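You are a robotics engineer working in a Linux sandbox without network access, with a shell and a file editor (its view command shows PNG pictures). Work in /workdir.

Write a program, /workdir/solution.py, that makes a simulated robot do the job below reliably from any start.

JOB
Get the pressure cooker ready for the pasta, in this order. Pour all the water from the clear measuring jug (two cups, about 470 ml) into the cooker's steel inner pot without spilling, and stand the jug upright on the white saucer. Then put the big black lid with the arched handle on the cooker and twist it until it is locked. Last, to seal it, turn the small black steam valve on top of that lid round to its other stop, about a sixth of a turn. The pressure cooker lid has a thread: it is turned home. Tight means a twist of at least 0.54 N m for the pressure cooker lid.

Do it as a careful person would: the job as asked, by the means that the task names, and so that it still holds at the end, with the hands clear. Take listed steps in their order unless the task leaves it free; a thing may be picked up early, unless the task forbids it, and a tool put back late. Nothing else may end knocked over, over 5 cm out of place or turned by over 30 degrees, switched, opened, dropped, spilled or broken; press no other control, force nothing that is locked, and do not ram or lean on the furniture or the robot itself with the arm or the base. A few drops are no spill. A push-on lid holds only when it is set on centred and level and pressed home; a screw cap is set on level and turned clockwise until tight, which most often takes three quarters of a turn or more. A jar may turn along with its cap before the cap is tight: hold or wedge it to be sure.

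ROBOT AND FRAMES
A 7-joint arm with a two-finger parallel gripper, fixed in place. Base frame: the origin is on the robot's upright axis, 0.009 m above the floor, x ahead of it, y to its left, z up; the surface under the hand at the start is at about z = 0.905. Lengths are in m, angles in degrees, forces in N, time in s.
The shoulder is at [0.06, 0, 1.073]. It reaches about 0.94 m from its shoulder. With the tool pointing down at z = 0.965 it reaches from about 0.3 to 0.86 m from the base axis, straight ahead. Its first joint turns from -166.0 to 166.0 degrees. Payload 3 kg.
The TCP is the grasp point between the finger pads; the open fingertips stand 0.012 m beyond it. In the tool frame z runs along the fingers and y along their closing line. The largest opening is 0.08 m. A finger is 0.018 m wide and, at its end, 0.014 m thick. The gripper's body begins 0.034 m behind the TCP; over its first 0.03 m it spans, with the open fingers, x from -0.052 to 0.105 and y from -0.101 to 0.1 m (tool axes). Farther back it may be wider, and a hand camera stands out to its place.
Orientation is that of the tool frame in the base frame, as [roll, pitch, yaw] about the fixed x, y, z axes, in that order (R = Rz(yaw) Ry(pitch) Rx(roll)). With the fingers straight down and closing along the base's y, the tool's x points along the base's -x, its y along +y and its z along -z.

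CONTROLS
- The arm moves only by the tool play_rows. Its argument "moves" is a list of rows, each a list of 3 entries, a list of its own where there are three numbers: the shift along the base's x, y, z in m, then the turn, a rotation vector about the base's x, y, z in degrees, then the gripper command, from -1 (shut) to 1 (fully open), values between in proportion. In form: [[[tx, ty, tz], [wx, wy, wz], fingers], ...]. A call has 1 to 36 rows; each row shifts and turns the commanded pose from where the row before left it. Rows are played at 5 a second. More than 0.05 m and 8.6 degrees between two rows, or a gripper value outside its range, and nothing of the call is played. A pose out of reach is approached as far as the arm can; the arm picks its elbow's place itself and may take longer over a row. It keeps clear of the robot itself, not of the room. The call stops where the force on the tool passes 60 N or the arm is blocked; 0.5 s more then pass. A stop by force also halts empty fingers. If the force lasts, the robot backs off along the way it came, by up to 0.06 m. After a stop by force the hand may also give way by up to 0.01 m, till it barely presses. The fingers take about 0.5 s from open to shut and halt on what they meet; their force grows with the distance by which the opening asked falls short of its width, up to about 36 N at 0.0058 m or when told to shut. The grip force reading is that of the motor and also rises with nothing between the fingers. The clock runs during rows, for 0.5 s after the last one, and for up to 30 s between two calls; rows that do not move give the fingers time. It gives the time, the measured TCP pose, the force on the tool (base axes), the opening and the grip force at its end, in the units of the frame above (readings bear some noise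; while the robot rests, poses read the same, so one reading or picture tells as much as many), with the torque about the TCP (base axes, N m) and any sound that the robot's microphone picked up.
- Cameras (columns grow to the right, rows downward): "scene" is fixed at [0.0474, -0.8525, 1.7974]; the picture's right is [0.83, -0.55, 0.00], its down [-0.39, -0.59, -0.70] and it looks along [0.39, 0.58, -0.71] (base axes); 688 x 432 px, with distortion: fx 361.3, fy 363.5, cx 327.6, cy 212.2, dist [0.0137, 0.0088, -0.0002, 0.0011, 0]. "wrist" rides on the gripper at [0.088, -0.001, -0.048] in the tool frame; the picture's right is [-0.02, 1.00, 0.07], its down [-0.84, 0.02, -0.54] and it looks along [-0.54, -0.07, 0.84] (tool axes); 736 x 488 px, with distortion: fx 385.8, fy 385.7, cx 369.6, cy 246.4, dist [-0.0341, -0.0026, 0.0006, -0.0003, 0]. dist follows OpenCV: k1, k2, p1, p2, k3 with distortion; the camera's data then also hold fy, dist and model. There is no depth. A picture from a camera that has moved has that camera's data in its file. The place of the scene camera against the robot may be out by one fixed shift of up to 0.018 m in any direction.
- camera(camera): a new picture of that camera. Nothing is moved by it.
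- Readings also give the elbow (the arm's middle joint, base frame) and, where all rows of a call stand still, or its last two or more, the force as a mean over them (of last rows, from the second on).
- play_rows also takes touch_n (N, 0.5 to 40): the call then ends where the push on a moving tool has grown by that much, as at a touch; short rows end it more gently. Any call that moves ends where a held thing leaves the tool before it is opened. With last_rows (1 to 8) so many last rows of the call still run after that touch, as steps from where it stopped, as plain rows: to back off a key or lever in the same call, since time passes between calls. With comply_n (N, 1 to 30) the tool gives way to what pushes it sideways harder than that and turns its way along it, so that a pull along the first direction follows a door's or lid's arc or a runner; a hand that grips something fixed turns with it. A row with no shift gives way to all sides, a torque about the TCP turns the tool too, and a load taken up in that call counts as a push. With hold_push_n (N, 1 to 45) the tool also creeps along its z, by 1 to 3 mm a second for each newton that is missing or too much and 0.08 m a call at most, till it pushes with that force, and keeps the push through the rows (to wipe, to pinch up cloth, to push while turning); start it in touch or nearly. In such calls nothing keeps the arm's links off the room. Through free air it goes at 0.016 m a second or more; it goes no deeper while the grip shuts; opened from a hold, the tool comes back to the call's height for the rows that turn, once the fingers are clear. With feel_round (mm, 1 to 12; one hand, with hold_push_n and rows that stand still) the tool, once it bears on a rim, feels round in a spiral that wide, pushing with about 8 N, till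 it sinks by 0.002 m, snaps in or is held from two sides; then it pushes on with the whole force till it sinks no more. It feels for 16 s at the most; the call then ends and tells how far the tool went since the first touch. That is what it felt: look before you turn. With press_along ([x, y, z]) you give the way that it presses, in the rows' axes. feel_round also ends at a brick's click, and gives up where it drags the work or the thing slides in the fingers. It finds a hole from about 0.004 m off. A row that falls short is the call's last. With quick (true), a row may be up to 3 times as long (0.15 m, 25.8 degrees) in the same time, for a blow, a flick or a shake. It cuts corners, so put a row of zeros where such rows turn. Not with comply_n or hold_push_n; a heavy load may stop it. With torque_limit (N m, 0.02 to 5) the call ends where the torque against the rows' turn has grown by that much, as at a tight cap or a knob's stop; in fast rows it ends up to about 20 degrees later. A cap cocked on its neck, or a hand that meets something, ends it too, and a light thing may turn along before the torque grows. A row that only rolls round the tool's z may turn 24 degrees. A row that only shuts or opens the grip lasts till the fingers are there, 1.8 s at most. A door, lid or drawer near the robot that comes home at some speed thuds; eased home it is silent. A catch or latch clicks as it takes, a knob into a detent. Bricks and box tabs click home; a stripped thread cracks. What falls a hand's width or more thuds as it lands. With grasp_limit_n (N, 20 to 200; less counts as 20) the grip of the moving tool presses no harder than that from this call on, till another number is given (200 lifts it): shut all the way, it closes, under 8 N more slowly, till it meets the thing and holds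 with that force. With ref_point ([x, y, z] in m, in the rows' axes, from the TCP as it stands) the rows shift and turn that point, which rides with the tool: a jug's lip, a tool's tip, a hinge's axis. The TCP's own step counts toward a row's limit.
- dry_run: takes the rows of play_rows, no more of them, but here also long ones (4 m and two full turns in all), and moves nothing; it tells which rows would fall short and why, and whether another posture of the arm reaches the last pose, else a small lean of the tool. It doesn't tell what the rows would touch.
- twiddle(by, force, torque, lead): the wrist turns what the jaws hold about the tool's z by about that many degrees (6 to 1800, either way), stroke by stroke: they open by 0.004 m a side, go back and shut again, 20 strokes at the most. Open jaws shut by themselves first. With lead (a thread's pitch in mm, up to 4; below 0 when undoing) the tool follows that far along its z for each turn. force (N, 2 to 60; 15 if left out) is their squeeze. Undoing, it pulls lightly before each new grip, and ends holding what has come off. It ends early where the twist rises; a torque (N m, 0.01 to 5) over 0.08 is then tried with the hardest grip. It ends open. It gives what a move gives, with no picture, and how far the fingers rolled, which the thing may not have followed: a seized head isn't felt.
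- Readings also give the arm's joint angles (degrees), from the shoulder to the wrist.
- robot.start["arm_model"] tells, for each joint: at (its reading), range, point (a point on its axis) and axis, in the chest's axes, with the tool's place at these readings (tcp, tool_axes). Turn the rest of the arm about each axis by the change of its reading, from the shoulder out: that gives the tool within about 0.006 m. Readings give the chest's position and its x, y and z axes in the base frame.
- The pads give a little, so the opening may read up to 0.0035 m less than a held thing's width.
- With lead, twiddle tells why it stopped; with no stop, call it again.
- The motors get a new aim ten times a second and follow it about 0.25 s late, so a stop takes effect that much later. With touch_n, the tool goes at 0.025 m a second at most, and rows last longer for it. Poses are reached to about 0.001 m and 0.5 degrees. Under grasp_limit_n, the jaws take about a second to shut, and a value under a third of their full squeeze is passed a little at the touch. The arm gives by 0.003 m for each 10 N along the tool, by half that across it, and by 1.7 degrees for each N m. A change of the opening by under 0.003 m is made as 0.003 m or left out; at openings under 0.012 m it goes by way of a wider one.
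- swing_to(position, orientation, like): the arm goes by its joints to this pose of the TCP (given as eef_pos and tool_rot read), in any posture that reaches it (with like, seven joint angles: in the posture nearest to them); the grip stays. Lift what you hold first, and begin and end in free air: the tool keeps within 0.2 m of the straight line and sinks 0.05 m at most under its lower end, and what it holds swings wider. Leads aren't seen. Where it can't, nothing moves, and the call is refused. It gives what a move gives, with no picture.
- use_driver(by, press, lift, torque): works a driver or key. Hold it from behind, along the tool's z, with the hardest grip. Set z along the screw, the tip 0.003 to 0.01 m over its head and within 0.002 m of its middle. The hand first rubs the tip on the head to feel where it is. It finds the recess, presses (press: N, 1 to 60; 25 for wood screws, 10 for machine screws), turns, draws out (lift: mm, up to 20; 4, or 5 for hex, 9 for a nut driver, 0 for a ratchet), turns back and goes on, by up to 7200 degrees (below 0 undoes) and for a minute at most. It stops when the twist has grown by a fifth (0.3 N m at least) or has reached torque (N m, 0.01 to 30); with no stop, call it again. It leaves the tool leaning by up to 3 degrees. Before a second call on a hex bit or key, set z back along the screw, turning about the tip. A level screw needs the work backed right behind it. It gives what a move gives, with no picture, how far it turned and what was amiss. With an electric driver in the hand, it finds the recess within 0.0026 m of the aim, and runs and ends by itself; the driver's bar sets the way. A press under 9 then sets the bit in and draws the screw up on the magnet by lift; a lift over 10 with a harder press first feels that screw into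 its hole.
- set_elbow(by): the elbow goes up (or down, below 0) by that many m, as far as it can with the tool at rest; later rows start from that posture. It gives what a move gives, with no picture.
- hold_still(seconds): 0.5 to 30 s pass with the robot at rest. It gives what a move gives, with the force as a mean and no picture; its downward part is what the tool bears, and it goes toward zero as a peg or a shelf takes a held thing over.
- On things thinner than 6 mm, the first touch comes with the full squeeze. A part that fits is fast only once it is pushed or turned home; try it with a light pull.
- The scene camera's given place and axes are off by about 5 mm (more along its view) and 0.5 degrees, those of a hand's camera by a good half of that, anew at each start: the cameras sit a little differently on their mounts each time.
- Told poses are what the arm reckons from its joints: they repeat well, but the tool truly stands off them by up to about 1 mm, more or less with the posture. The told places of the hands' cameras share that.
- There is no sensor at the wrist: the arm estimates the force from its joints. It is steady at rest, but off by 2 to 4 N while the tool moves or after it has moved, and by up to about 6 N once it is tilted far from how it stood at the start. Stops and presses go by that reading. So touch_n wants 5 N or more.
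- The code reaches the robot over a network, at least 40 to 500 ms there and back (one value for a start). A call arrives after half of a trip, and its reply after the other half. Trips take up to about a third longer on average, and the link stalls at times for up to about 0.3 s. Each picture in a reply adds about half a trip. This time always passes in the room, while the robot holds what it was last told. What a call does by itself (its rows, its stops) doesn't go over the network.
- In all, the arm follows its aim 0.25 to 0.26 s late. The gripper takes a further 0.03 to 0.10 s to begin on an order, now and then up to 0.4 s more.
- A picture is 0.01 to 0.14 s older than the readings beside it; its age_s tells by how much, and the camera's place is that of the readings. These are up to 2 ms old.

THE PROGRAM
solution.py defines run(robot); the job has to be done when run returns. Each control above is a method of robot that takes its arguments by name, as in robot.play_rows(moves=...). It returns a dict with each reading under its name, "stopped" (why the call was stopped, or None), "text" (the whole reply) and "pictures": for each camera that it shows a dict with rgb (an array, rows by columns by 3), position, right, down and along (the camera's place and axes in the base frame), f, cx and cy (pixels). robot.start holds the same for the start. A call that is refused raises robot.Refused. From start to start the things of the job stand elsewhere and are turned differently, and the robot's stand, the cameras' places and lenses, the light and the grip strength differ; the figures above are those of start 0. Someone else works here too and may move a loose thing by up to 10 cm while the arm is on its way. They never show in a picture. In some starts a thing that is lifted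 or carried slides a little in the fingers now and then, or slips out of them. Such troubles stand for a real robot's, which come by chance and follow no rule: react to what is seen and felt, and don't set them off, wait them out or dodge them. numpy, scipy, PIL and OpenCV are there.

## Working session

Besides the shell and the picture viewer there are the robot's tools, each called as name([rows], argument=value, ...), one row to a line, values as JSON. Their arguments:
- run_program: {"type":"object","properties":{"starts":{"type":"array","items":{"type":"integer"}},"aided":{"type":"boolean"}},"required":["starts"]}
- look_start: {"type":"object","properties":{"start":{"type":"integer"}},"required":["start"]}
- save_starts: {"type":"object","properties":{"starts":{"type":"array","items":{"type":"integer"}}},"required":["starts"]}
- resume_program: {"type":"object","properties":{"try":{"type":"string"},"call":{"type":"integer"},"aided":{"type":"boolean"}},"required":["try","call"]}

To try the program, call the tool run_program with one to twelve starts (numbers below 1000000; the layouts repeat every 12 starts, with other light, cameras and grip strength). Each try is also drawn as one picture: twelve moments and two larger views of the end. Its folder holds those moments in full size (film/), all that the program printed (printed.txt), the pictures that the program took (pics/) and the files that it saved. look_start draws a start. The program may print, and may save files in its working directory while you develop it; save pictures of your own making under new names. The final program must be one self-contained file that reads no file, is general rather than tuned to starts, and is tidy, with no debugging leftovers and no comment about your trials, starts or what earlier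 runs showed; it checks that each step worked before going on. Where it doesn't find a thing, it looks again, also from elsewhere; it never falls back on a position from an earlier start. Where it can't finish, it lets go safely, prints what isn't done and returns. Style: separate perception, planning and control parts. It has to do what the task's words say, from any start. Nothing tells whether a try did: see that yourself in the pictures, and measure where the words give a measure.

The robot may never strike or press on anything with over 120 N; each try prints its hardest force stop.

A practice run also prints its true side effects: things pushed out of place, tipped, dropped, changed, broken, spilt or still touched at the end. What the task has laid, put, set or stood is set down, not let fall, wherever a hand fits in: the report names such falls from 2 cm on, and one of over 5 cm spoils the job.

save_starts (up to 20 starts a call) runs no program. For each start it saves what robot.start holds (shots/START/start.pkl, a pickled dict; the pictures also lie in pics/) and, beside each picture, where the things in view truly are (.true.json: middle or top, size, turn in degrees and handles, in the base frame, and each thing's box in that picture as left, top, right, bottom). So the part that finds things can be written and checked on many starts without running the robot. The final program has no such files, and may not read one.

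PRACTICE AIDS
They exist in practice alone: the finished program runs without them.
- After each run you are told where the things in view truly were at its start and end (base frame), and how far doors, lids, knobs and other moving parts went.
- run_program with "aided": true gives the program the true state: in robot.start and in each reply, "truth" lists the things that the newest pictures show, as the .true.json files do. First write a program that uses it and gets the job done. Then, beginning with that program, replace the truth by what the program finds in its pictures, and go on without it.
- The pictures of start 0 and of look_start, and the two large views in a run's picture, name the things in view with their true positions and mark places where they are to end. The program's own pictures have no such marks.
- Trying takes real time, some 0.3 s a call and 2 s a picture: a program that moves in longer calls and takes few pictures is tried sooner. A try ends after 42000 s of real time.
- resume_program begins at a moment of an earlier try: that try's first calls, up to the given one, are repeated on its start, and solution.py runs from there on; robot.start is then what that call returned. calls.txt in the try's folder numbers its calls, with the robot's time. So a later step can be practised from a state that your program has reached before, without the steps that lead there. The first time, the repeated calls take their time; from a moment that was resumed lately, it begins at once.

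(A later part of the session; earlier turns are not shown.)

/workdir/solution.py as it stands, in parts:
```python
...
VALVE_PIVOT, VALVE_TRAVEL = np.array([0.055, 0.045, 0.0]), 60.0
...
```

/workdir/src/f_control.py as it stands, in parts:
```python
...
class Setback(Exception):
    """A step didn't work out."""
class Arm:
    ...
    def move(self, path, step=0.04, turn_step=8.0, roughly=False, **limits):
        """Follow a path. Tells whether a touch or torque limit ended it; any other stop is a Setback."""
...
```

```bash
cd /workdir && cat src/d_finders.py src/e_planning.py
```

```text
KNOWN = 0.0003  # the spread of a height that is known beforehand


@dataclass(frozen=True)
class Sighting:
    """Where a thing seems to be, and how well (0 to 1) the pictures bear that out."""
    frame: Frame
    score: float
    water: float = None


def mean_support(views, outline):
    return float(np.mean([support(view, outline(view)) for view in views]))


def best_of(sightings):
    return max(sightings, key=lambda sighting: sighting.score)


def fit_round(views, edges, origin, height_spread=KNOWN):
    """Refine the place of a round thing."""
    origin = fit_edges(views, lambda place, _: edges.placed(Frame.upright(place)), origin, [0.01, 0.01, height_spread])
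    frame = Frame.upright(origin)
    return Sighting(frame, mean_support(views, lambda _: edges.placed(frame)))


def find_pot(view, around, extent, height_spread=KNOWN):
    """The middle of the inner pot's rim."""
    return best_of(fit_round([view], POT_EDGES, middle, height_spread)
                   for middle in find_circles(view, around, extent, POT_RADIUS, DARK, sharpness=0.06))


def calibrate_on_pot(views, rim):
    """Fit the rim's middle together with the error of the hand camera's mount."""
    def outline(values, view):
        view.remount(values[3:])
        return POT_EDGES.placed(Frame.upright(values[:3]))

    values = fit_edges(views, outline, [*rim, *np.zeros(6)], [0.02] * 3 + [0.003] * 3 + [0.3] * 3, (14, 10, 6, 3, 2))
    score = min(support(view, outline(values, view)) for view in views)
    return Sighting(Frame.upright(values[:3]), score), values[3:]


def find_saucer(view, around, extent):
    middles = find_circles(view, around + UP * SAUCER_HEIGHT, extent, SAUCER_RADIUS, -DARK, count=3)
    return best_of(fit_round([view], SAUCER_EDGES, at_height(middle, around[2])) for middle in middles)


def redness(view, width=21):
    """How much each pixel stands out as a red stroke less than `width` pixels wide."""
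    red = view.tone[..., 0] - view.tone[..., 1]
    return cv2.morphologyEx(red, cv2.MORPH_TOPHAT, np.ones((width, width), np.uint8))


def print_contrast(view, red, jug):
    """How clearly (0 to 1) the rows of the jug's red scale show against the gaps between them."""
    angles = np.arange(-108, -46, 2)
    rows, gaps = (view.project(jug(jug_wall(angles, heights)))
                  for heights in ((0.087, 0.089, 0.091, 0.113, 0.115, 0.117), (0.076, 0.102, 0.128)))
    contrast = np.mean(sample(red, rows) * view.shows(rows)) - np.mean(sample(red, gaps))
    return float(np.tanh(max(contrast, 0) / 0.1))


def jug_base_edges(jug, water):
    """The clear wall doesn't show; the water's surface does, or the foot where there is no water."""
    return (FOOT_EDGES if water is None else water_edges(water)).placed(jug)


def fit_jug(views, jug, water):
    def outline(values, view):
        frame = Frame.upright(values[:3], values[3])
        return jug_base_edges(frame, water and values[4]) + handle_edges(frame, view)

    spread = [0.005, 0.005, KNOWN if water else 0.005, 4, 0.01]
    values = fit_edges(views, outline, [*jug.origin, jug.yaw, water or 0], spread, (6, 4, 3, 2))
    frame, water = Frame.upright(values[:3], values[3]), water and values[4]
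    score = np.sqrt(mean_support(views, lambda _: jug_base_edges(frame, water))
                    * mean_support(views, lambda view: handle_edges(frame, view)))
    return Sighting(frame, score, water)


def orient_jug(views, origin, water):
    """Find which way the handle of a jug at about that place points."""
    values = fit_edges(views, lambda trial, _: jug_base_edges(Frame.upright(trial[:3]), water and trial[3]),
                       [*origin, water or 0], [0.01, 0.01, KNOWN if water else 0.005, 0.01])
    reds = [redness(view) for view in views]

    def evidence(jug):
        return sum(support(view, handle_edges(jug, view), 2) + 0.5 * print_contrast(view, red, jug)
                   for view, red in zip(views, reds))

    jug = max((Frame.upright(values[:3], yaw) for yaw in np.arange(0, 360, 1.5)), key=evidence)
    return fit_jug(views, jug, water and values[3])


def find_jug(view, around, extent, water):
    level, radius = (0.006, JUG_FOOT) if water is None else (water, jug_radius(water) - 0.0036)
    middles = find_circles(view, around + UP * level, extent, radius, GLASS, count=3)
    return best_of(orient_jug([view], at_height(middle, around[2]), water) for middle in middles)


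def fit_lid(views, lid, height_spread=KNOWN):
    values = fit_edges(views, lambda trial, view: lid_edges(Frame.upright(trial[:3], trial[3]), view),
                       [*lid.origin, lid.yaw], [0.01, 0.01, height_spread, 4])
    frame = Frame.upright(values[:3], values[3])
    return Sighting(frame, mean_support(views, lambda view: lid_edges(frame, view)))


def find_lid(view, around, extent, height_spread=KNOWN):
    """The lid, with its yaw known but for half a turn."""
    sightings = []
    middles = find_circles(view, around + UP * LID_RIM, extent, LID_RADIUS, DARK, count=2, cell=0.005, sharpness=0.1)
    for middle in middles:
        origin = fit_edges([view], lambda place, _: dome_edges(Frame.upright(place), view),
                           at_height(middle, around[2]), [0.01, 0.01, height_spread], (16, 10, 6, 3))
        lid = max((Frame.upright(origin, yaw) for yaw in range(180)),
                  key=lambda frame: support(view, LID_FITTINGS.placed(frame), 2))
        sightings.append(fit_lid([view], lid, height_spread))
    return best_of(sightings)


def find_hub(views, lid):
    return fit_round(views, HUB_EDGES, lid(VALVE_PIVOT))


def orient_lid(views, lid):
    """Of the lid's two frames, half a turn apart, the one that has the valve where the views show it."""
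    return max((Frame.upright(lid.origin, lid.yaw + flip) for flip in (0, 180)),
               key=lambda frame: find_hub(views, frame).score)


def find_valve(view, lid):
    """The frame at the valve's pivot, turned like the lid, and how far the valve's lever is turned."""
    hub = find_hub([view], lid)

    def lever(angle):
        return LEVER_EDGES.placed(Frame.upright(hub.frame.origin, lid.yaw + angle))

    angle = max(np.arange(-15, VALVE_TRAVEL + 15), key=lambda trial: support(view, lever(trial), 2))
    angle, = fit_edges([view], lambda trial, _: lever(trial[0]), [angle], [5], (3, 2))
    return Sighting(Frame.upright(hub.frame.origin, lid.yaw), min(hub.score, support(view, lever(angle), 2))), angle


class JugTracker:
    """Follows the jug's sagging and sliding in the fingers by its red scale, learnt at the grasp."""

    def __init__(self, view, jug, tool):
        self.pivot = jug.inverse()(tool.origin)
        self.as_grasped = tool.inverse() @ jug
        self.slip = np.zeros(4)
        grid = jug_wall(np.arange(-100, -34, 1.0), np.arange(0.052, 0.13, 0.001))
        self.points = grid[view.shows(view.project(jug(grid)))]
        self.patterns = {blur: self.values(image, view, jug(self.points)[None])[0]
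                         for blur, image in self.images(view).items()}

    @staticmethod
    def images(view):
        red = np.minimum(redness(view, 41), 0.6)
        return {blur: cv2.GaussianBlur(red, (0, 0), blur) for blur in (6, 3, 1.5)}

    @staticmethod
    def values(image, view, points):
        return sample(image, view.project(points))

    def in_hand(self, slip=None):
        """The jug's frame in the tool's, given its sag, its swivel and its slide outward and upward."""
        sag, swivel, outward, upward = self.slip if slip is None else slip
        axes = turn(y=-sag) @ turn(z=swivel)
        return self.as_grasped @ Frame(self.pivot - axes @ self.pivot + [outward, 0, upward], axes)

    def mismatch(self, view, tool, image, pattern, slips, stride=1):
        """For each slip, the differences between the normalised patterns, learnt and seen."""
        points = np.array([(tool @ self.in_hand(slip))(self.points[::stride]) for slip in slips])
        seen, pattern = self.values(image, view, points), pattern[::stride]
        return unit(seen - seen.mean(axis=1, keepdims=True)) - unit(pattern - pattern.mean())

    def update(self, view, tool):
        """Take the slip from a new picture; tells whether the scale was recognised in it."""
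        images = self.images(view)
        ranges = np.arange(-9, 31, 1.5), (-3, 0, 3), np.arange(-2, 3) * 0.003, np.arange(-4, 2) * 0.003
        slips = self.slip + np.stack(np.meshgrid(*ranges), axis=-1).reshape(-1, 4)
        slip = slips[np.argmin((self.mismatch(view, tool, images[6], self.patterns[6], slips, 7) ** 2).sum(axis=1))]
        steps = np.diag([0.2, 0.2, 0.0003, 0.0003])
        for blur in np.repeat(list(images), 6):
            trials = [slip, *(slip + steps), *(slip - steps)]
            errors = self.mismatch(view, tool, images[blur], self.patterns[blur], trials)
            slip = slip - np.linalg.lstsq((errors[1:5] - errors[5:]).T / 2, errors[0], rcond=None)[0] @ steps
        correlation = 1 - (errors[0] ** 2).sum() / 2
        if correlation > 0.5:
            self.slip = slip
        return correlation > 0.5


# ------------------------------------------------------------------------------------ planning

TRAVEL_HEIGHT = 0.29  # over the counter; clear of all that stands on it
CARRY_HEIGHT = 0.265  # the same for the underside of a carried thing
POUR_TILT = 105.0
ARM_FOLD, ARM_REACH = 0.235, 0.705  # the least and the most from the shoulder to the wrist
WRIST_BEHIND, WRIST_ASIDE = 0.207, 0.088  # the wrist's place against the TCP and the tool's axis


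@dataclass(frozen=True)
class Pose:
    """A pose of the tool with its closing line level.

    The heading is the azimuth of the camera's side of the hand. It isn't wrapped, as the wrist
    can't turn on for ever. A positive lean swings the fingertips toward that side.
    """
    position: np.ndarray
    heading: float
    lean: float = 0.0

    @property
    def frame(self):
        return Frame(self.position, turn(z=self.heading) @ turn(y=-self.lean) @ np.diag([1.0, -1.0, -1.0]))

    def shifted(self, shift):
        return replace(self, position=self.position + shift)

    def at_height(self, z):
        return replace(self, position=at_height(self.position, z))

    def blend(self, other, share):
        return Pose(self.position + share * (other.position - self.position),
                    self.heading + share * (other.heading - self.heading),
                    self.lean + share * (other.lean - self.lean))


def stretch(pose):
    """How far the wrist is from the shoulder in a pose."""
    axis = pose.frame.axes[:, 2]
    wrist = pose.position - axis * WRIST_BEHIND - SHOULDER
    return np.hypot(wrist @ axis, np.linalg.norm(np.cross(wrist, axis)) - WRIST_ASIDE)


def within_reach(pose):
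    """The pose, drawn toward the shoulder as far as the arm's length demands."""
    while stretch(pose) > ARM_REACH and span(pose.position - SHOULDER) > 0.3:
        pose = pose.shifted(-toward(bearing(pose.position)) * 0.004)
    return pose


def arc(start, end):
    """A path that swings round the shoulder instead of cutting past it."""
    path = []
    for share in np.linspace(0, 1, 9)[1:]:
        pose = start.blend(end, share)
        radius = (1 - share) * span(start.position - SHOULDER) + share * span(end.position - SHOULDER)
        position = at_height(SHOULDER + toward(bearing(pose.position)) * radius, pose.position[2])
        path.append(replace(pose, position=position))
    return path


def route(start, end, height):
    """A path that goes across no lower than `height`."""
    above_start, above_end = (pose.at_height(max(pose.position[2], height)) for pose in (start, end))
    return [*map(within_reach, [above_start, *arc(above_start, above_end)]), end]


def retreat(pose, height):
    """A way up from among the things that also unfolds a tightly folded arm and draws in a stretched one."""
    outward = toward(bearing(pose.position))
    if stretch(pose) < ARM_FOLD:
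        pose = replace(pose, lean=pose.lean - 12 * toward(pose.heading) @ outward)
    clear = pose.at_height(max(pose.position[2] + 0.06, height))
    beyond = max(span(pose.position - SHOULDER) - 0.7, 0)
    return [pose.shifted(UP * 0.04), within_reach(clear.shifted(-outward * beyond))]


def paced(path, step, turn_step, longest=32):
    """Cut a path into pieces of evenly spaced poses, each piece starting and ending gently."""
    costs = np.array([max(np.linalg.norm(b.position - a.position) / step,
                          np.hypot(b.heading - a.heading, b.lean - a.lean) / turn_step, 1e-6)
                      for a, b in zip(path, path[1:])])
    marks = np.append(0, np.cumsum(costs))
    count = int(np.ceil(marks[-1] / longest))
    length = marks[-1] / count
    speeds = np.concatenate([[1 / 3, 2 / 3], np.ones(max(int(np.ceil(length)) - 2, 0)), [2 / 3, 1 / 3]])
    for piece in range(count):
        places = (piece + np.cumsum(speeds) / speeds.sum()) * length
        legs = np.minimum(np.searchsorted(marks, places, "right"), len(costs)) - 1
        yield [path[leg].blend(path[leg + 1], (place - marks[leg]) / costs[leg]) for leg, place in zip(legs, places)]


def viewpoint(camera, target, side, elevation, distance):
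    """The pose from which the hand camera looks at `target`, turned by `side` from the arm's own direction."""
    axis = camera.axes[:, 2]
    pose = Pose(target, bearing(target) + 180 + side, elevation - np.degrees(np.arctan2(axis[2], -axis[0])))
    return within_reach(pose.shifted(-pose.frame.axes @ camera(UP * distance)))


def holding_pose(in_hand, anchor, place, heading, tilt=0.0):
    """The pose that puts the point `anchor` of a held thing at `place`, tipped toward the heading."""
    top = in_hand.axes[:, 2]
    pose = Pose(place, heading, np.degrees(np.arctan2(top[0], -top[2])) - tilt)
    return pose.shifted(-pose.frame.axes @ in_hand(anchor))


def jug_grasps(jug):
    """Grasps on the upright part of the handle with the camera over the jug, the best first."""
    position = jug([0.0945, 0, 0.113])
    heading = wrap(jug.yaw + 180, bearing(position) + 45)
    grasps = [Pose(position, heading, lean) for lean in (4, 0, -4, -8, -12)]
    return sorted(grasps, key=lambda grasp: max(ARM_FOLD - stretch(grasp), 0))


def carrying_tilt(grip_force):
    """A weak grip can't hold the full jug level; tipped, the jug hangs more nearly under it."""
    return float(np.clip(0.8 * (72 - grip_force), 4, 25))


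def jug_lift_off(in_hand, jug, heading, tilt):
    """Poses that tip the standing jug over the front of its foot."""
    toe = np.array([-JUG_FOOT, 0, 0])
    return [holding_pose(in_hand, toe, jug(toe) + UP * 0.001, heading, t) for t in np.linspace(0, tilt, 6)]


def jug_over(in_hand, place, heading, tilt):
    """The pose that holds the jug's lowest point at the height of `place`, and its foot's middle over it."""
    return holding_pose(in_hand, np.zeros(3), place + UP * JUG_FOOT * np.sin(np.radians(tilt)), heading, tilt)


def standing_heading(in_hand, place):
    """The heading for setting the jug down: its handle as nearly toward the robot as the arm can fold."""
    for heading in bearing(place) + np.arange(340, 270, -15):
        if stretch(jug_over(in_hand, place, heading, 0)) > ARM_FOLD + 0.01:
            break
    return heading


def pouring_heading(rim):
    """Across the arm, so that pouring is a roll of the wrist."""
    return bearing(rim) + 280


def pouring_path(in_hand, rim, first_tilt, last_tilt):
    """Poses that keep the lip just short of the pot's middle, and the jug just clear of the cooker."""
    heading = pouring_heading(rim)
    lip = np.array([-jug_radius(JUG_HEIGHT), 0, JUG_HEIGHT])
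    wall = jug_wall(np.arange(0, 360, 10), np.linspace(0, JUG_HEIGHT, 30))
    path = []
    for tilt in np.linspace(first_tilt, last_tilt, int(abs(last_tilt - first_tilt) / 4) + 2):
        short = np.interp(tilt, [55, 95], [0.05, 0.03])
        pose = holding_pose(in_hand, lip, rim - toward(heading) * short, heading, tilt)
        points = (pose.frame @ in_hand)(wall)
        path.append(pose.shifted(UP * (rim[2] + 0.03 - points[span(points - rim) < COOKER_RADIUS, 2].min())))
    return path


def lid_grasp(lid, lean, nearer=0.0):
    heading = wrap(lid.yaw - 90, bearing(lid.origin) + 90, 180)
    return Pose(lid.origin + UP * 0.098 + toward(heading) * nearer, heading, lean)


def lid_grasps(lid):
    """Leaning grasps; a far lid is taken nearer than its middle, lest the stretched arm sink onto the cooker."""
    nearer = np.clip(span(lid.origin - SHOULDER) - 0.825, 0, 0.024)
    return [lid_grasp(lid, lean, nearer) for lean in (-21, -28, -35, -10)]


def lid_lift(grasp):
    """Up and back toward the robot, which keeps the wrist from under anything that hangs over the counter."""
    back = -toward(bearing(grasp.position))
    return [grasp.shifted(UP * up + back * away) for up, away in ((0.05, 0.01), (0.1, 0.05), (0.27, 0.11))]


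def seating_heading(in_hand, rim):
    """The heading that leaves the valve on the robot's side of the handle once the lid is twisted shut."""
    return bearing(rim) + (135 if in_hand(VALVE_PIVOT)[1] < 0 else 255)


def valve_pose(valve, angle, height):
    """The shut fingers just behind the valve's lever when that is at `angle`."""
    heading = wrap(valve.yaw, bearing(valve.origin) + 30) + angle
    return Pose(Frame.upright(valve.origin, heading)([-0.019, -0.03, height]), heading, -8)
```

```bash
cd /workdir && cat src/f_control.py
```

```text
# ------------------------------------------------------------------------------------- control

SHUT, OPEN = -1.0, 1.0


class Setback(Exception):
    """A step didn't work out."""


class Arm:
    """Moves the tool along paths of poses and keeps the latest readings."""

    def __init__(self, robot):
        self.robot = robot
        self.fingers = OPEN
        self.mount = np.zeros(6)
        self.note(robot.start, bearing(np.array(robot.start["eef_pos"])) + 225)
        self.camera = self.tool.inverse() @ View(robot.start["pictures"]["wrist"]).camera

    def note(self, reading, near_heading=None):
        near_heading = self.pose.heading if near_heading is None else near_heading
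        axes = Rotation.from_euler("xyz", reading["tool_rot"], degrees=True).as_matrix()
        heading = wrap(azimuth(axes[:, 1]) + 90, near_heading - 180)
        self.reading = reading
        self.tool = Frame(np.array(reading["eef_pos"], float), axes)
        self.pose = Pose(self.tool.origin, heading, np.degrees(np.arctan2(axes[:, 2] @ toward(heading), -axes[2, 2])))

    @property
    def width(self):
        return self.reading["grip_width"]

    @property
    def holding(self):
        return self.fingers == SHUT and self.width > 0.003

    def rows(self, poses):
        frames = [self.tool] + [pose.frame for pose in poses]
        return [[(b.origin - a.origin).tolist(),
                 Rotation.from_matrix(b.axes @ a.axes.T).as_rotvec(degrees=True).tolist(), self.fingers]
                for a, b in zip(frames, frames[1:])]

    def still_rows(self, count):
        return [[[0, 0, 0], [0, 0, 0], self.fingers]] * count

    def move(self, path, step=0.04, turn_step=8.0, roughly=False, **limits):
        """Follow a path. Tells whether a touch or torque limit ended it; any other stop is a Setback."""
        for piece in paced([self.pose, *path], step, turn_step):
            self.note(self.robot.play_rows(moves=self.rows(piece), **limits), piece[len(piece) // 2].heading)
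            stop = self.reading["stopped"]
            if stop and limits and "asked" in stop:
                return True
            if stop:
                raise Setback(stop)
            end, leeway = piece[-1], 0.006 if "out of reach" in self.reading["text"] else 0.025
            if np.linalg.norm(self.pose.position - end.position) > leeway or abs(self.pose.heading - end.heading) > 6:
                if roughly:
                    break
                raise Setback("a pose was out of reach")
        return False

    def first_in_reach(self, poses, height):
        """The first of some poses that the arm can get to by way of that height."""
        for pose in poses:
            if "short" not in self.robot.dry_run(moves=self.rows(route(self.pose, pose, height)))["text"]:
                return pose
        raise Setback("it is out of reach")

    def grip(self, fingers):
        self.fingers = fingers
        self.note(self.robot.play_rows(moves=self.still_rows(2)))

    def raise_elbow(self):
        """The elbow drifts sideways and down as the wrist turns, which would bring the forearm down on things."""
        self.note(self.robot.set_elbow(by=0.3))

    def wait(self, seconds):
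        self.note(self.robot.hold_still(seconds=seconds))

    def feel_for_seat(self):
        self.note(self.robot.play_rows(moves=self.still_rows(4), hold_push_n=8, feel_round=10, press_along=[0, 0, -1]))

    def picture(self):
        return View(self.robot.camera(camera="wrist")["pictures"]["wrist"], self.mount)

    def scene_picture(self):
        return View(self.robot.camera(camera="scene")["pictures"]["scene"])
```

```bash
cd /workdir && cat src/g_job.py
```

```text
# ------------------------------------------------------------------------------------- the job

ATTEMPTS = 5
SWIVELS = (0, 10, -10, 20, -20, 0)  # each new go at a step looks at things from another side
TIGHT = 1.1  # N m; twice the twist that the lid needs, as the torque reading is rough
LEAST_TWIST = 20.0  # a lid that stops before it has turned this far is cocked, not locked


class Job:
    """The job's steps, and what has been learnt about the place so far."""

    def __init__(self, robot):
        self.arm = Arm(robot)
        self.counter = 0.91  # a first guess; measured along with the pot
        camera = View(robot.start["pictures"]["scene"]).camera
        self.middle_bearing = bearing(camera(UP * (self.counter + 0.07 - camera.origin[2]) / camera.axes[2, 2]))
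        self.rim = self.saucer = None  # the middles of the pot's rim and of the saucer's foot
        self.water = WATER_LEVEL  # None once the jug is empty
        self.swivel = 0
        self.tracker = None
        self.lid = None  # its frame, while it is taken to be on the cooker
        self.seat_missed = False
        self.twisted = 0.0
        self.put_back = None  # takes the thing in the hand back to where it stood

    # Getting about and looking.

    def travel(self, pose, **pace):
        self.arm.move(route(self.arm.pose, pose, self.counter + TRAVEL_HEIGHT), **pace)

    def look_from(self, pose):
        self.travel(pose, roughly=True)
        return self.arm.picture()

    def look_at(self, target, side, elevation, distance):
        return self.look_from(viewpoint(self.arm.camera, target, side + self.swivel, elevation, distance))

    def search(self, name, find, height, least, offsets=(-30, 10, -65, 35)):
        """Look over the counter from one place after another until a thing is recognised."""
        for offset in offsets:
            target = at_height(SHOULDER + toward(self.middle_bearing + offset) * 0.52, self.counter)
            sighting = find(self.look_at(target, 0, 66, 0.6), target + UP * height, 0.6)
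            if sighting.score < least + 0.1:
                sighting = best_of([sighting, find(self.arm.scene_picture(), target + UP * height, 0.6)])
            if sighting.score > least:
                return sighting.frame.origin
        raise Setback(f"the {name} wasn't found")

    def let_go(self, opening, rise):
        self.arm.grip(opening)
        self.put_back = None
        self.arm.move([self.arm.pose.shifted(UP * rise)], roughly=True)

    def free_hand(self):
        """Put back what the hand holds, open it and draw it clear."""
        arm = self.arm
        if arm.holding and self.put_back:
            self.put_back()
        self.put_back = None
        arm.grip(max(arm.fingers, 0.5))
        if arm.pose.position[2] < self.counter + 0.4:
            arm.move(retreat(arm.pose, self.counter + TRAVEL_HEIGHT), roughly=True)

    # The cooker.

    def measure_cooker(self):
        rim = self.search("cooker", lambda *where: find_pot(*where, 0.01), POT_HEIGHT, 0.6, (10, -30, 35, -65))
        views = [self.look_at(rim, *angle) for angle in ((65, 48, 0.33), (0, 75, 0.22), (-60, 52, 0.28))]
        pot, mount = calibrate_on_pot(views, find_pot(views[1], rim, 0.05, 0.01).frame.origin)
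        if pot.score < 0.7:
            raise Setback("the views of the cooker don't agree")
        self.rim, self.arm.mount = pot.frame.origin, mount
        self.counter = self.rim[2] - POT_HEIGHT

    def check_cooker(self, view):
        """Measure the pot anew from a view of the hand camera."""
        pot = find_pot(view, self.rim, 0.14)
        if pot.score < 0.55:
            raise Setback("the cooker isn't to be seen where it stood")
        self.rim = pot.frame.origin

    # The jug.

    def locate_saucer(self):
        self.saucer = self.search("saucer", find_saucer, 0, 0.55)

    def measure_jug(self):
        def find(view, around, extent):
            return find_jug(view, around, extent, self.water)

        origin = self.search("jug", find, 0, 0.53)
        views = [self.look_at(origin + UP * 0.07, 0, 80, 0.33)]
        jug = find(views[0], origin, 0.14)
        views += [self.look_at(jug.frame.origin + UP * 0.07, side, 55, 0.33) for side in (55, -55)]
        jug = orient_jug(views, jug.frame.origin, jug.water)
        if jug.score < 0.48:
            raise Setback("the views of the jug don't agree")
        return jug

    def take_jug(self):
        arm = self.arm
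        jug = self.measure_jug()
        arm.fingers = 0.0
        grasp = arm.first_in_reach(jug_grasps(jug.frame), self.counter + TRAVEL_HEIGHT)
        close_up = fit_jug([self.look_from(grasp.shifted(UP * 0.05))], jug.frame, jug.water)
        if close_up.score < 0.3 or span(close_up.frame.origin - jug.frame.origin) > 0.003:
            raise Setback("the jug has been moved")
        arm.move([grasp], 0.005, touch_n=10)
        if arm.pose.position[2] > grasp.position[2] + 0.004:
            raise Setback("the hand met something on its way to the jug's handle")
        arm.grip(SHUT)
        view = arm.picture()
        held = fit_jug([view], jug.frame, jug.water)
        if not 0.007 < arm.width < 0.016 or held.score < 0.3:
            raise Setback("the fingers missed the jug's handle")
        self.tracker = JugTracker(view, held.frame, arm.tool)
        tilt = carrying_tilt(arm.reading["grip_force"]) if self.water else 0.0
        path = jug_lift_off(self.tracker.in_hand(), held.frame, grasp.heading, tilt)
        self.put_back = lambda: self.put_jug_back(held.frame.origin)
        arm.move([*path, path[-1].shifted(UP * 0.03)], 0.004, 3)
        arm.move([path[-1].shifted(UP * 0.15), within_reach(path[-1].shifted(UP * CARRY_HEIGHT))], 0.008)

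    def put_jug_back(self, place):
        """Land the jug on the front of its foot, then level it."""
        arm = self.arm
        heading = standing_heading(self.tracker.in_hand(), place)
        standing = Frame.upright(place, heading + 180)

        def landing():
            self.tracker.update(arm.picture(), arm.tool)
            return jug_lift_off(self.tracker.in_hand(), standing, heading, max(self.jug_tilt(), 0))[::-1]

        if self.jug_tilt() > 25:
            arm.move(pouring_path(self.tracker.in_hand(), self.rim, self.jug_tilt(), 15), 0.02, 4)
        above = landing()[0].shifted(UP * 0.03)
        arm.move(route(arm.pose, above, above.position[2] - 0.03 + CARRY_HEIGHT), 0.02, 5)
        arm.move(landing(), 0.004, 2, touch_n=25)

    def follow_jug(self):
        """Take a picture and learn from it how the jug now sits in the fingers."""
        for _ in range(3):
            view = self.arm.picture()
            if self.arm.holding and self.tracker.update(view, self.arm.tool):
                return view
            self.arm.move([replace(self.arm.pose, heading=self.arm.pose.heading - 10)], turn_step=3)
        raise Setback("the jug isn't to be seen in the hand")

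    def jug_tilt(self):
        top = (self.arm.tool @ self.tracker.in_hand()).axes[:, 2]
        return np.degrees(np.arctan2(top @ toward(self.arm.pose.heading), top[2]))

    def bring_jug_to_pot(self):
        """Measure the pot from beyond it, where the hand camera faces it; the fixed camera tells if it stays put."""
        arm = self.arm
        for _ in range(ATTEMPTS):
            self.follow_jug()
            heading = pouring_heading(self.rim)
            beyond = at_height(self.rim + toward(heading) * 0.22, self.counter + CARRY_HEIGHT + 0.02)
            pose = within_reach(jug_over(self.tracker.in_hand(), beyond, heading, self.jug_tilt()))
            arm.move(route(arm.pose, pose, pose.position[2] - 0.02), 0.02, 5, roughly=True)
            self.check_cooker(self.follow_jug())
            before = find_pot(arm.scene_picture(), self.rim, 0.05)
            arm.move(pouring_path(self.tracker.in_hand(), self.rim, self.jug_tilt(), self.jug_tilt()), 0.02)
            after = find_pot(arm.scene_picture(), self.rim, 0.15)
            if min(before.score, after.score) < 0.55 or span(after.frame.origin - before.frame.origin) < 0.01:
                return
            self.rim = self.rim + at_height(after.frame.origin - before.frame.origin, 0)
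        raise Setback("the cooker doesn't stay put")

    def pour(self):
        arm = self.arm
        self.take_jug()
        self.bring_jug_to_pot()
        in_hand = self.tracker.in_hand
        self.follow_jug()
        arm.move(pouring_path(in_hand(), self.rim, self.jug_tilt(), 40), 0.01, 3)
        arm.move(pouring_path(in_hand(), self.rim, 40, POUR_TILT), 0.01, 1.2)
        for further in (0, 6, 12):
            arm.move(pouring_path(in_hand(), self.rim, self.jug_tilt(), POUR_TILT + further), 0.01, 1.2)
            arm.wait(2)
            view = self.follow_jug()
            if self.jug_tilt() > POUR_TILT - 5 and support(view, FOOT_EDGES.placed(arm.tool @ in_hand()), 4) > 0.45:
                self.water = None
                break
        arm.move(pouring_path(in_hand(), self.rim, self.jug_tilt(), 0), 0.02, 4)
        if self.water:
            raise Setback("the jug doesn't look empty")

    def hover_over_saucer(self, height, beyond):
        """Hold the jug over the saucer, as seen through the jug's clear bottom."""
        for _ in range(ATTEMPTS):
            heading = standing_heading(self.tracker.in_hand(), self.saucer)
            pose = jug_over(self.tracker.in_hand(), self.saucer + UP * height + toward(heading) * beyond, heading, 0)
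            self.arm.move(route(self.arm.pose, pose, pose.position[2] - height + CARRY_HEIGHT), 0.03, 7)
            saucer = find_saucer(self.follow_jug(), self.saucer, 0.15)
            if saucer.score < 0.5:
                saucer = find_saucer(self.arm.scene_picture(), self.saucer, 0.3)
            elif span(saucer.frame.origin - self.saucer) < 0.015:
                self.saucer = saucer.frame.origin
                return
            if saucer.score > 0.5:
                self.saucer = saucer.frame.origin
        raise Setback("the saucer isn't to be seen")

    def stand_jug_on_saucer(self):
        arm = self.arm
        if not arm.holding:
            self.locate_saucer()
            self.take_jug()
        self.follow_jug()
        self.hover_over_saucer(CARRY_HEIGHT, 0.1)
        self.hover_over_saucer(0.045, 0.0)
        rest = jug_over(self.tracker.in_hand(), self.saucer + UP * SAUCER_SEAT, arm.pose.heading, 0)
        arm.move([rest.shifted(UP * 0.02)], 0.005, 2)
        arm.move([rest.shifted(-UP * 0.004)], 0.002, touch_n=6)
        if arm.pose.position[2] > rest.position[2] + 0.003:
            arm.move([rest], 0.002, touch_n=8)
        self.let_go(0.0, 0.17)
        arm.fingers = OPEN
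        view = self.look_at(self.saucer + UP * 0.05, 100, 70, 0.33)
        saucer = find_saucer(view, self.saucer, 0.15).frame.origin
        jug = find_jug(view, saucer + UP * SAUCER_SEAT, 0.05, None)
        if jug.score < 0.45 or span(jug.frame.origin - saucer) > 0.008:
            raise Setback("the jug doesn't stand in the middle of the saucer")

    # The lid and its valve.

    def measure_lid(self, origin):
        views = []
        for side, short, height, heading in ((-6, 0.18, 0.30, 205), (0, 0.15, 0.27, 165)):
            direction, distance = bearing(origin), min(span(origin - SHOULDER), 0.84)
            position = at_height(SHOULDER + toward(direction + side) * (distance - short), self.counter + height)
            pose = Pose(position, direction + heading + self.swivel, -5)
            self.arm.move(route(self.arm.pose, pose, position[2]), roughly=True)
            views.append(self.arm.picture())
        lid = best_of(fit_lid(views, find_lid(view, origin, 0.15).frame) for view in views)
        if lid.score < 0.5:
            raise Setback("the views of the lid don't agree")
        return orient_lid(views, lid.frame)

    def grip_lid(self, grasp):
        """Close on the lid's handle from just above it."""
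        self.arm.move([grasp], 0.005, touch_n=10)
        if self.arm.pose.position[2] > grasp.position[2] + 0.008:
            raise Setback("the hand met something on its way to the lid's handle")
        self.arm.grip(SHUT)
        if not 0.026 < self.arm.width < 0.038:
            raise Setback("the fingers missed the lid's handle")

    def take_lid(self):
        """Lift the lid off the counter; gives its frame in the tool's."""
        arm = self.arm
        arm.fingers = OPEN
        origin = self.search("lid", find_lid, 0, 0.5)
        self.check_cooker(self.look_at(self.rim, 0, 70, 0.26))
        arm.raise_elbow()
        lid = self.measure_lid(origin)
        arm.raise_elbow()
        arm.fingers = 0.6
        grasp = arm.first_in_reach(lid_grasps(lid), self.counter)
        arm.move([grasp.shifted(-grasp.frame.axes[:, 2] * 0.06)])
        arm.raise_elbow()
        close_up = fit_lid([arm.picture()], lid)
        if close_up.score < 0.27 or span(close_up.frame.origin - lid.origin) > 0.004:
            raise Setback("the lid has been moved")
        self.grip_lid(grasp)
        in_hand = arm.tool.inverse() @ lid
        self.put_back = lambda: self.put_lid_back(grasp)
        arm.move(lid_lift(grasp), 0.012)
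        return in_hand

    def put_lid_back(self, grasp):
        *descent, above = lid_lift(grasp)
        self.lid = None
        self.arm.move(route(self.arm.pose, above, above.position[2]), 0.02, 5)
        self.arm.raise_elbow()
        self.arm.move([*descent[::-1], grasp], 0.005, touch_n=18)

    def lower_lid(self, in_hand, heading):
        """Bring the held lid over the pot, lower it into its seat and let go."""
        arm = self.arm
        seat = holding_pose(in_hand, np.zeros(3), self.rim + UP * LID_SEAT, heading)
        self.lid, self.twisted = seat.frame @ in_hand, 0.0
        arm.move([seat.shifted(UP * 0.04)], 0.02)
        arm.move([seat.shifted(-UP * 0.008)], 0.002, touch_n=14)
        if arm.pose.position[2] > seat.position[2] + 0.003:
            arm.feel_for_seat()
        if arm.pose.position[2] > seat.position[2] + 0.004 and self.put_back and not self.seat_missed:
            self.seat_missed = True
            raise Setback("the lid doesn't go into its seat; the cooker may have been moved")
        self.let_go(0.6, 0.03)

    def inspect_lid(self):
        """Look at the lid on the cooker; tells whether it sits in its seat."""
        seat = self.rim + UP * LID_SEAT
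        for swivel in (0, 20):
            view = self.look_from(Pose(seat + UP * 0.21, lid_grasp(self.lid, 0).heading + swivel))
            lid = find_lid(view, seat, 0.05, 0.005)
            if lid.score > (0.35 if swivel else 0.5):
                self.lid = orient_lid([view], lid.frame)
                return span(self.lid.origin - seat) < 0.005 and self.lid.origin[2] < seat[2] + 0.0035
        self.lid = None
        raise Setback("the lid isn't to be seen on the cooker")

    def grip_lid_on_cooker(self):
        grasp = lid_grasp(self.lid, 0)
        self.travel(grasp.shifted(UP * 0.04))
        self.grip_lid(grasp)

    def reseat_lid(self):
        """Lift the gripped lid off the cooker and set it on anew."""
        in_hand = self.arm.tool.inverse() @ self.lid
        self.arm.move([self.arm.pose.shifted(UP * 0.025)], 0.005)
        self.lower_lid(in_hand, self.arm.pose.heading)

    def put_lid_on(self):
        if self.lid is None:
            in_hand = self.take_lid()
            self.lower_lid(in_hand, seating_heading(in_hand, self.rim))
        for _ in range(3):
            if self.inspect_lid():
                return
            self.grip_lid_on_cooker()
            self.reseat_lid()
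        raise Setback("the lid doesn't sit in its seat")

    def twist_lid(self, angle, **limits):
        """Turn the gripped lid clockwise; tells whether the torque limit ended it."""
        before = self.arm.pose
        stopped = self.arm.move([replace(before, heading=before.heading - angle)], turn_step=1.4, **limits)
        turned = before.heading - self.arm.pose.heading
        self.lid, self.twisted = Frame.upright(self.lid.origin, self.lid.yaw - turned), self.twisted + turned
        return stopped

    def lock_lid(self):
        """Twist the lid till it is tight. If the cooker turns along first, pressing on the lid holds it."""
        arm = self.arm
        self.grip_lid_on_cooker()
        slack = arm.reading["moment"][2]
        tight = self.twist_lid(max(40 - self.twisted, 5), torque_limit=TIGHT)
        for _ in range(4):
            if tight or self.twisted > 58:
                break
            tight = self.twist_lid(5, torque_limit=TIGHT, hold_push_n=15)
            tight = tight or arm.reading["moment"][2] - slack > TIGHT + 0.2
        if not tight:
            raise Setback("the lid doesn't get tight")
        if self.twisted < LEAST_TWIST:
            self.twist_lid(-self.twisted - 3, torque_limit=2 * TIGHT)
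            self.reseat_lid()
            raise Setback("the lid jammed in its thread")
        self.let_go(0.6, 0.08)

    def inspect_valve(self):
        for swivel in (0, 20):
            pose = valve_pose(Frame.upright(self.lid(VALVE_PIVOT), self.lid.yaw), swivel, 0.16)
            self.arm.move([self.arm.pose.at_height(pose.position[2]), pose])
            view = self.arm.picture()
            lid = fit_lid([view], self.lid, 0.002).frame
            valve, angle = find_valve(view, lid)
            if valve.score > 0.4:
                self.lid = lid
                return valve.frame, angle
        raise Setback("the valve isn't to be seen")

    def turn_valve(self):
        """Push the lever round, then by what is seen to be left: pushed past its stop it would undo the lid."""
        arm = self.arm
        arm.fingers = SHUT
        valve, angle = self.inspect_valve()
        sweep = VALVE_TRAVEL + 2
        for _ in range(3):
            if angle > VALVE_TRAVEL - 2:
                return
            arm.move([valve_pose(valve, angle - 3, height) for height in (0.16, 0.11)])
            if arm.move([valve_pose(valve, angle - 3, 0.078)], 0.004, touch_n=8):
                raise Setback("the fingers met something on their way to the valve")
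            arm.move([valve_pose(valve, a, 0.078) for a in np.linspace(angle - 3, sweep, 16)], 0.002, 2.2)
            arm.move([valve_pose(valve, sweep - 12, 0.078)], 0.004, 4)
            angle = self.inspect_valve()[1]
            sweep += min(VALVE_TRAVEL - angle, 8) + 0.5
        raise Setback("the valve doesn't get to its stop")

    def withdraw(self):
        pose = self.arm.pose
        self.arm.move([pose.shifted(UP * 0.04 - toward(bearing(pose.position)) * 0.08)], roughly=True)

    def attempt(self, step):
        """Carry out a step, freeing the hand and beginning anew after a setback; gives the last one, or None."""
        setbacks, trouble = (Setback, self.arm.robot.Refused), None
        for swivel in SWIVELS:
            self.swivel = swivel
            try:
                if trouble:
                    self.free_hand()
                self.arm.raise_elbow()
                return step()
            except setbacks as setback:
                trouble = str(setback)
                print(f"Setback: {trouble}.")
        with suppress(*setbacks):
            self.free_hand()
        return trouble


def run(robot):
    job = Job(robot)
    steps = [("find the cooker", job.measure_cooker), ("find the saucer", job.locate_saucer),
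             ("pour the water into the pot", job.pour), ("stand the jug on the saucer", job.stand_jug_on_saucer),
             ("put the lid on", job.put_lid_on), ("twist the lid tight", job.lock_lid),
             ("turn the steam valve", job.turn_valve), ("take the hand away", job.withdraw)]
    for index, (name, step) in enumerate(steps):
        trouble = job.attempt(step)
        if trouble:
            print(f"Gave up: {trouble}. Not done: {'; '.join(name for name, _ in steps[index:])}.")
            return
        print(f"Done: {name}.")
```

```bash
cd /workdir && python3 - <<'E'
import re
p='src/f_control.py'; s=open(p).read()
s=s.replace('raise Setback(stop)','raise Setback(stop.rstrip("."))')
open(p,'w').write(s)
p='src/g_job.py'; s=open(p).read()
s=s.replace('''        sweep = VALVE_TRAVEL + 2
        for _ in range(3):
            if angle > VALVE_TRAVEL - 2:
                return
            arm.move(''','''        sweep, pushes = VALVE_TRAVEL + 2, 0
        while angle < VALVE_TRAVEL - 2:
            pushes += 1
            if pushes > 3:
                raise Setback("the valve doesn't get to its stop")
            arm.move(''')
s=s.replace('''            sweep += min(VALVE_TRAVEL - angle, 8) + 0.5
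        raise Setback("the valve doesn't get to its stop")
''','''            sweep += min(VALVE_TRAVEL - angle, 8) + 0.5
''')
open(p,'w').write(s)
E
dev/build final; awk 'length>120{print FILENAME": "FNR}' solution.py; python3 -m pyflakes solution.py 2>&1 | head; python3 - <<'E'
import re,ast
s=open('/workdir/solution.py').read()
t=ast.parse(s)
names=[]
for n in ast.walk(t):
    if isinstance(n,(ast.FunctionDef,ast.ClassDef)): names.append(n.name)
for n in t.body:
    if isinstance(n,ast.Assign):
        for x in ast.walk(n.targets[0]):
            if isinstance(x,ast.Name): names.append(x.id)
print([n for n in set(names) if len(re.findall(r'\b'+n+r'\b',s))<2])
E
cat dev/trace.py; cat dev/summ
```

```text
1203 solution.py
python3.13: No module named pyflakes
['__call__', '__add__', '__matmul__', 'run']


# ---- development tracing (not part of the final program)
import sys as _sys, pickle as _pickle, traceback as _tb
np.set_printoptions(precision=4, suppress=True, linewidth=200)
_depth = [0]
def _fmt(r):
    if isinstance(r, Sighting): return f"{r.frame.origin} yaw {r.frame.yaw:.1f} score {r.score:.2f}" + (f" water {r.water:.4f}" if r.water else "")
    if isinstance(r, Frame): return f"{r.origin} yaw {r.yaw:.1f}"
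    if isinstance(r, tuple): return " ; ".join(_fmt(x) for x in r)
    return str(np.round(r, 4))
def _wrap(name):
    f = globals()[name]
    def g(*a, **k):
        _depth[0] += 1
        try: r = f(*a, **k)
        finally: _depth[0] -= 1
        if not _depth[0]: print("  ", name, _fmt(r))
        return r
    globals()[name] = g
for _n in "find_pot calibrate_on_pot find_saucer find_jug orient_jug fit_jug find_lid fit_lid orient_lid find_valve support".split(): _wrap(_n)
_upd = JugTracker.update
def _update(self, view, tool):
    r = _upd(self, view, tool); print("   track", r, (self.slip * [1, 1, 1000, 1000]).round(1), round(1 - (self.mismatch(view, tool, self.images(view)[1.5], self.patterns[1.5], [self.slip])[0] ** 2).sum() / 2, 2)); return r
JugTracker.update = _update
class _Robot:
    def __init__(s, r): s.r = r; s.start = r.start; s.Refused = r.Refused; s.n = 0
    def __getattr__(s, name):
        def call(**k):
            o = getattr(s.r, name)(**k); s.n += 1
            who = [f.name for f in _tb.extract_stack() if f.name in Job.__dict__][-1:]
            if name == 'camera': print(s.n, 'camera', k['camera'])
            elif name == 'dry_run': print(s.n, 'dry', o['text'][:150].replace('\n', ' '))
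            else: print(s.n, o['time'], *who, np.round(o['eef_pos'], 4), 'F', o['force'], 'M', o['moment'], o['grip_width'], o['grip_force'], np.round(o['joint angles']).astype(int), {a[:18]: str(b)[:60] for a, b in o.items() if a.startswith(('stopped in', 'out of', 'heard', 'the tool went'))} or '')
            return o
        return call
_run = run
def run(robot):
    try: (globals().get('_test') or _run)(_Robot(robot))
    except Exception: print(_tb.format_exc())
    finally: print(' ' * 4000)
#!/usr/bin/env python3
import sys,glob,re,os
pref=sys.argv[1]
for d in sorted(glob.glob(f'/workdir/runs/{pref}*'), key=lambda x:int(x.split('start')[-1])):
    out=[]; grip=None
    for l in open(d+'/printed.txt'):
        l=l.strip()
        m=re.match(r'(\w+) \[.*score ([\d.-]+)(.*)',l)
        if m:
            n=m.group(1).replace('find_','').replace('calibrate_on_pot','cal').replace('orient_','o').replace('fit_','f')
            if n=='valve': out.append(f"valve{m.group(2)[1:]}@{float(m.group(3).split(';')[1]):.0f}")
            else: out.append(n[:4]+m.group(2).replace('0.','.').replace('1.00','1'))
        elif l.startswith('track'):
            t=re.sub(r'\s+',' ',l); last_track=t
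            if 'False' in l: out.append('TRACKFAIL')
        elif l.startswith('support'): out.append('sup'+l.split()[1][:4]+' '+last_track[11:])
        elif l.startswith(('Setback','Gave','Traceback')) or 'Error' in l: out.append('\n  !!'+l[:150]+'\n')
        elif l.startswith('Done'): out.append('|')
        else:
            m=re.match(r'(\d+) [\d.]+ (\w+) .* M (\[.*?\]) ([\d.]+) ([\d.]+) \[.*?\] ?(.*)',l)
            if m:
                if m.group(2)=='take_jug' and float(m.group(5))>10 and grip is None: grip=m.group(5)
                x=m.group(6)
                if 'heard' in x: out.append(f"<{m.group(1)}:{re.search(r'heard.: .([^}]*).',x).group(1)[:-1]}>")
                if 'torque' in x: out.append('<tq>')
                if 'the tool went' in x: out.append('<FEEL>')
    print(os.path.basename(d),'grip',grip,' '.join(out))
```

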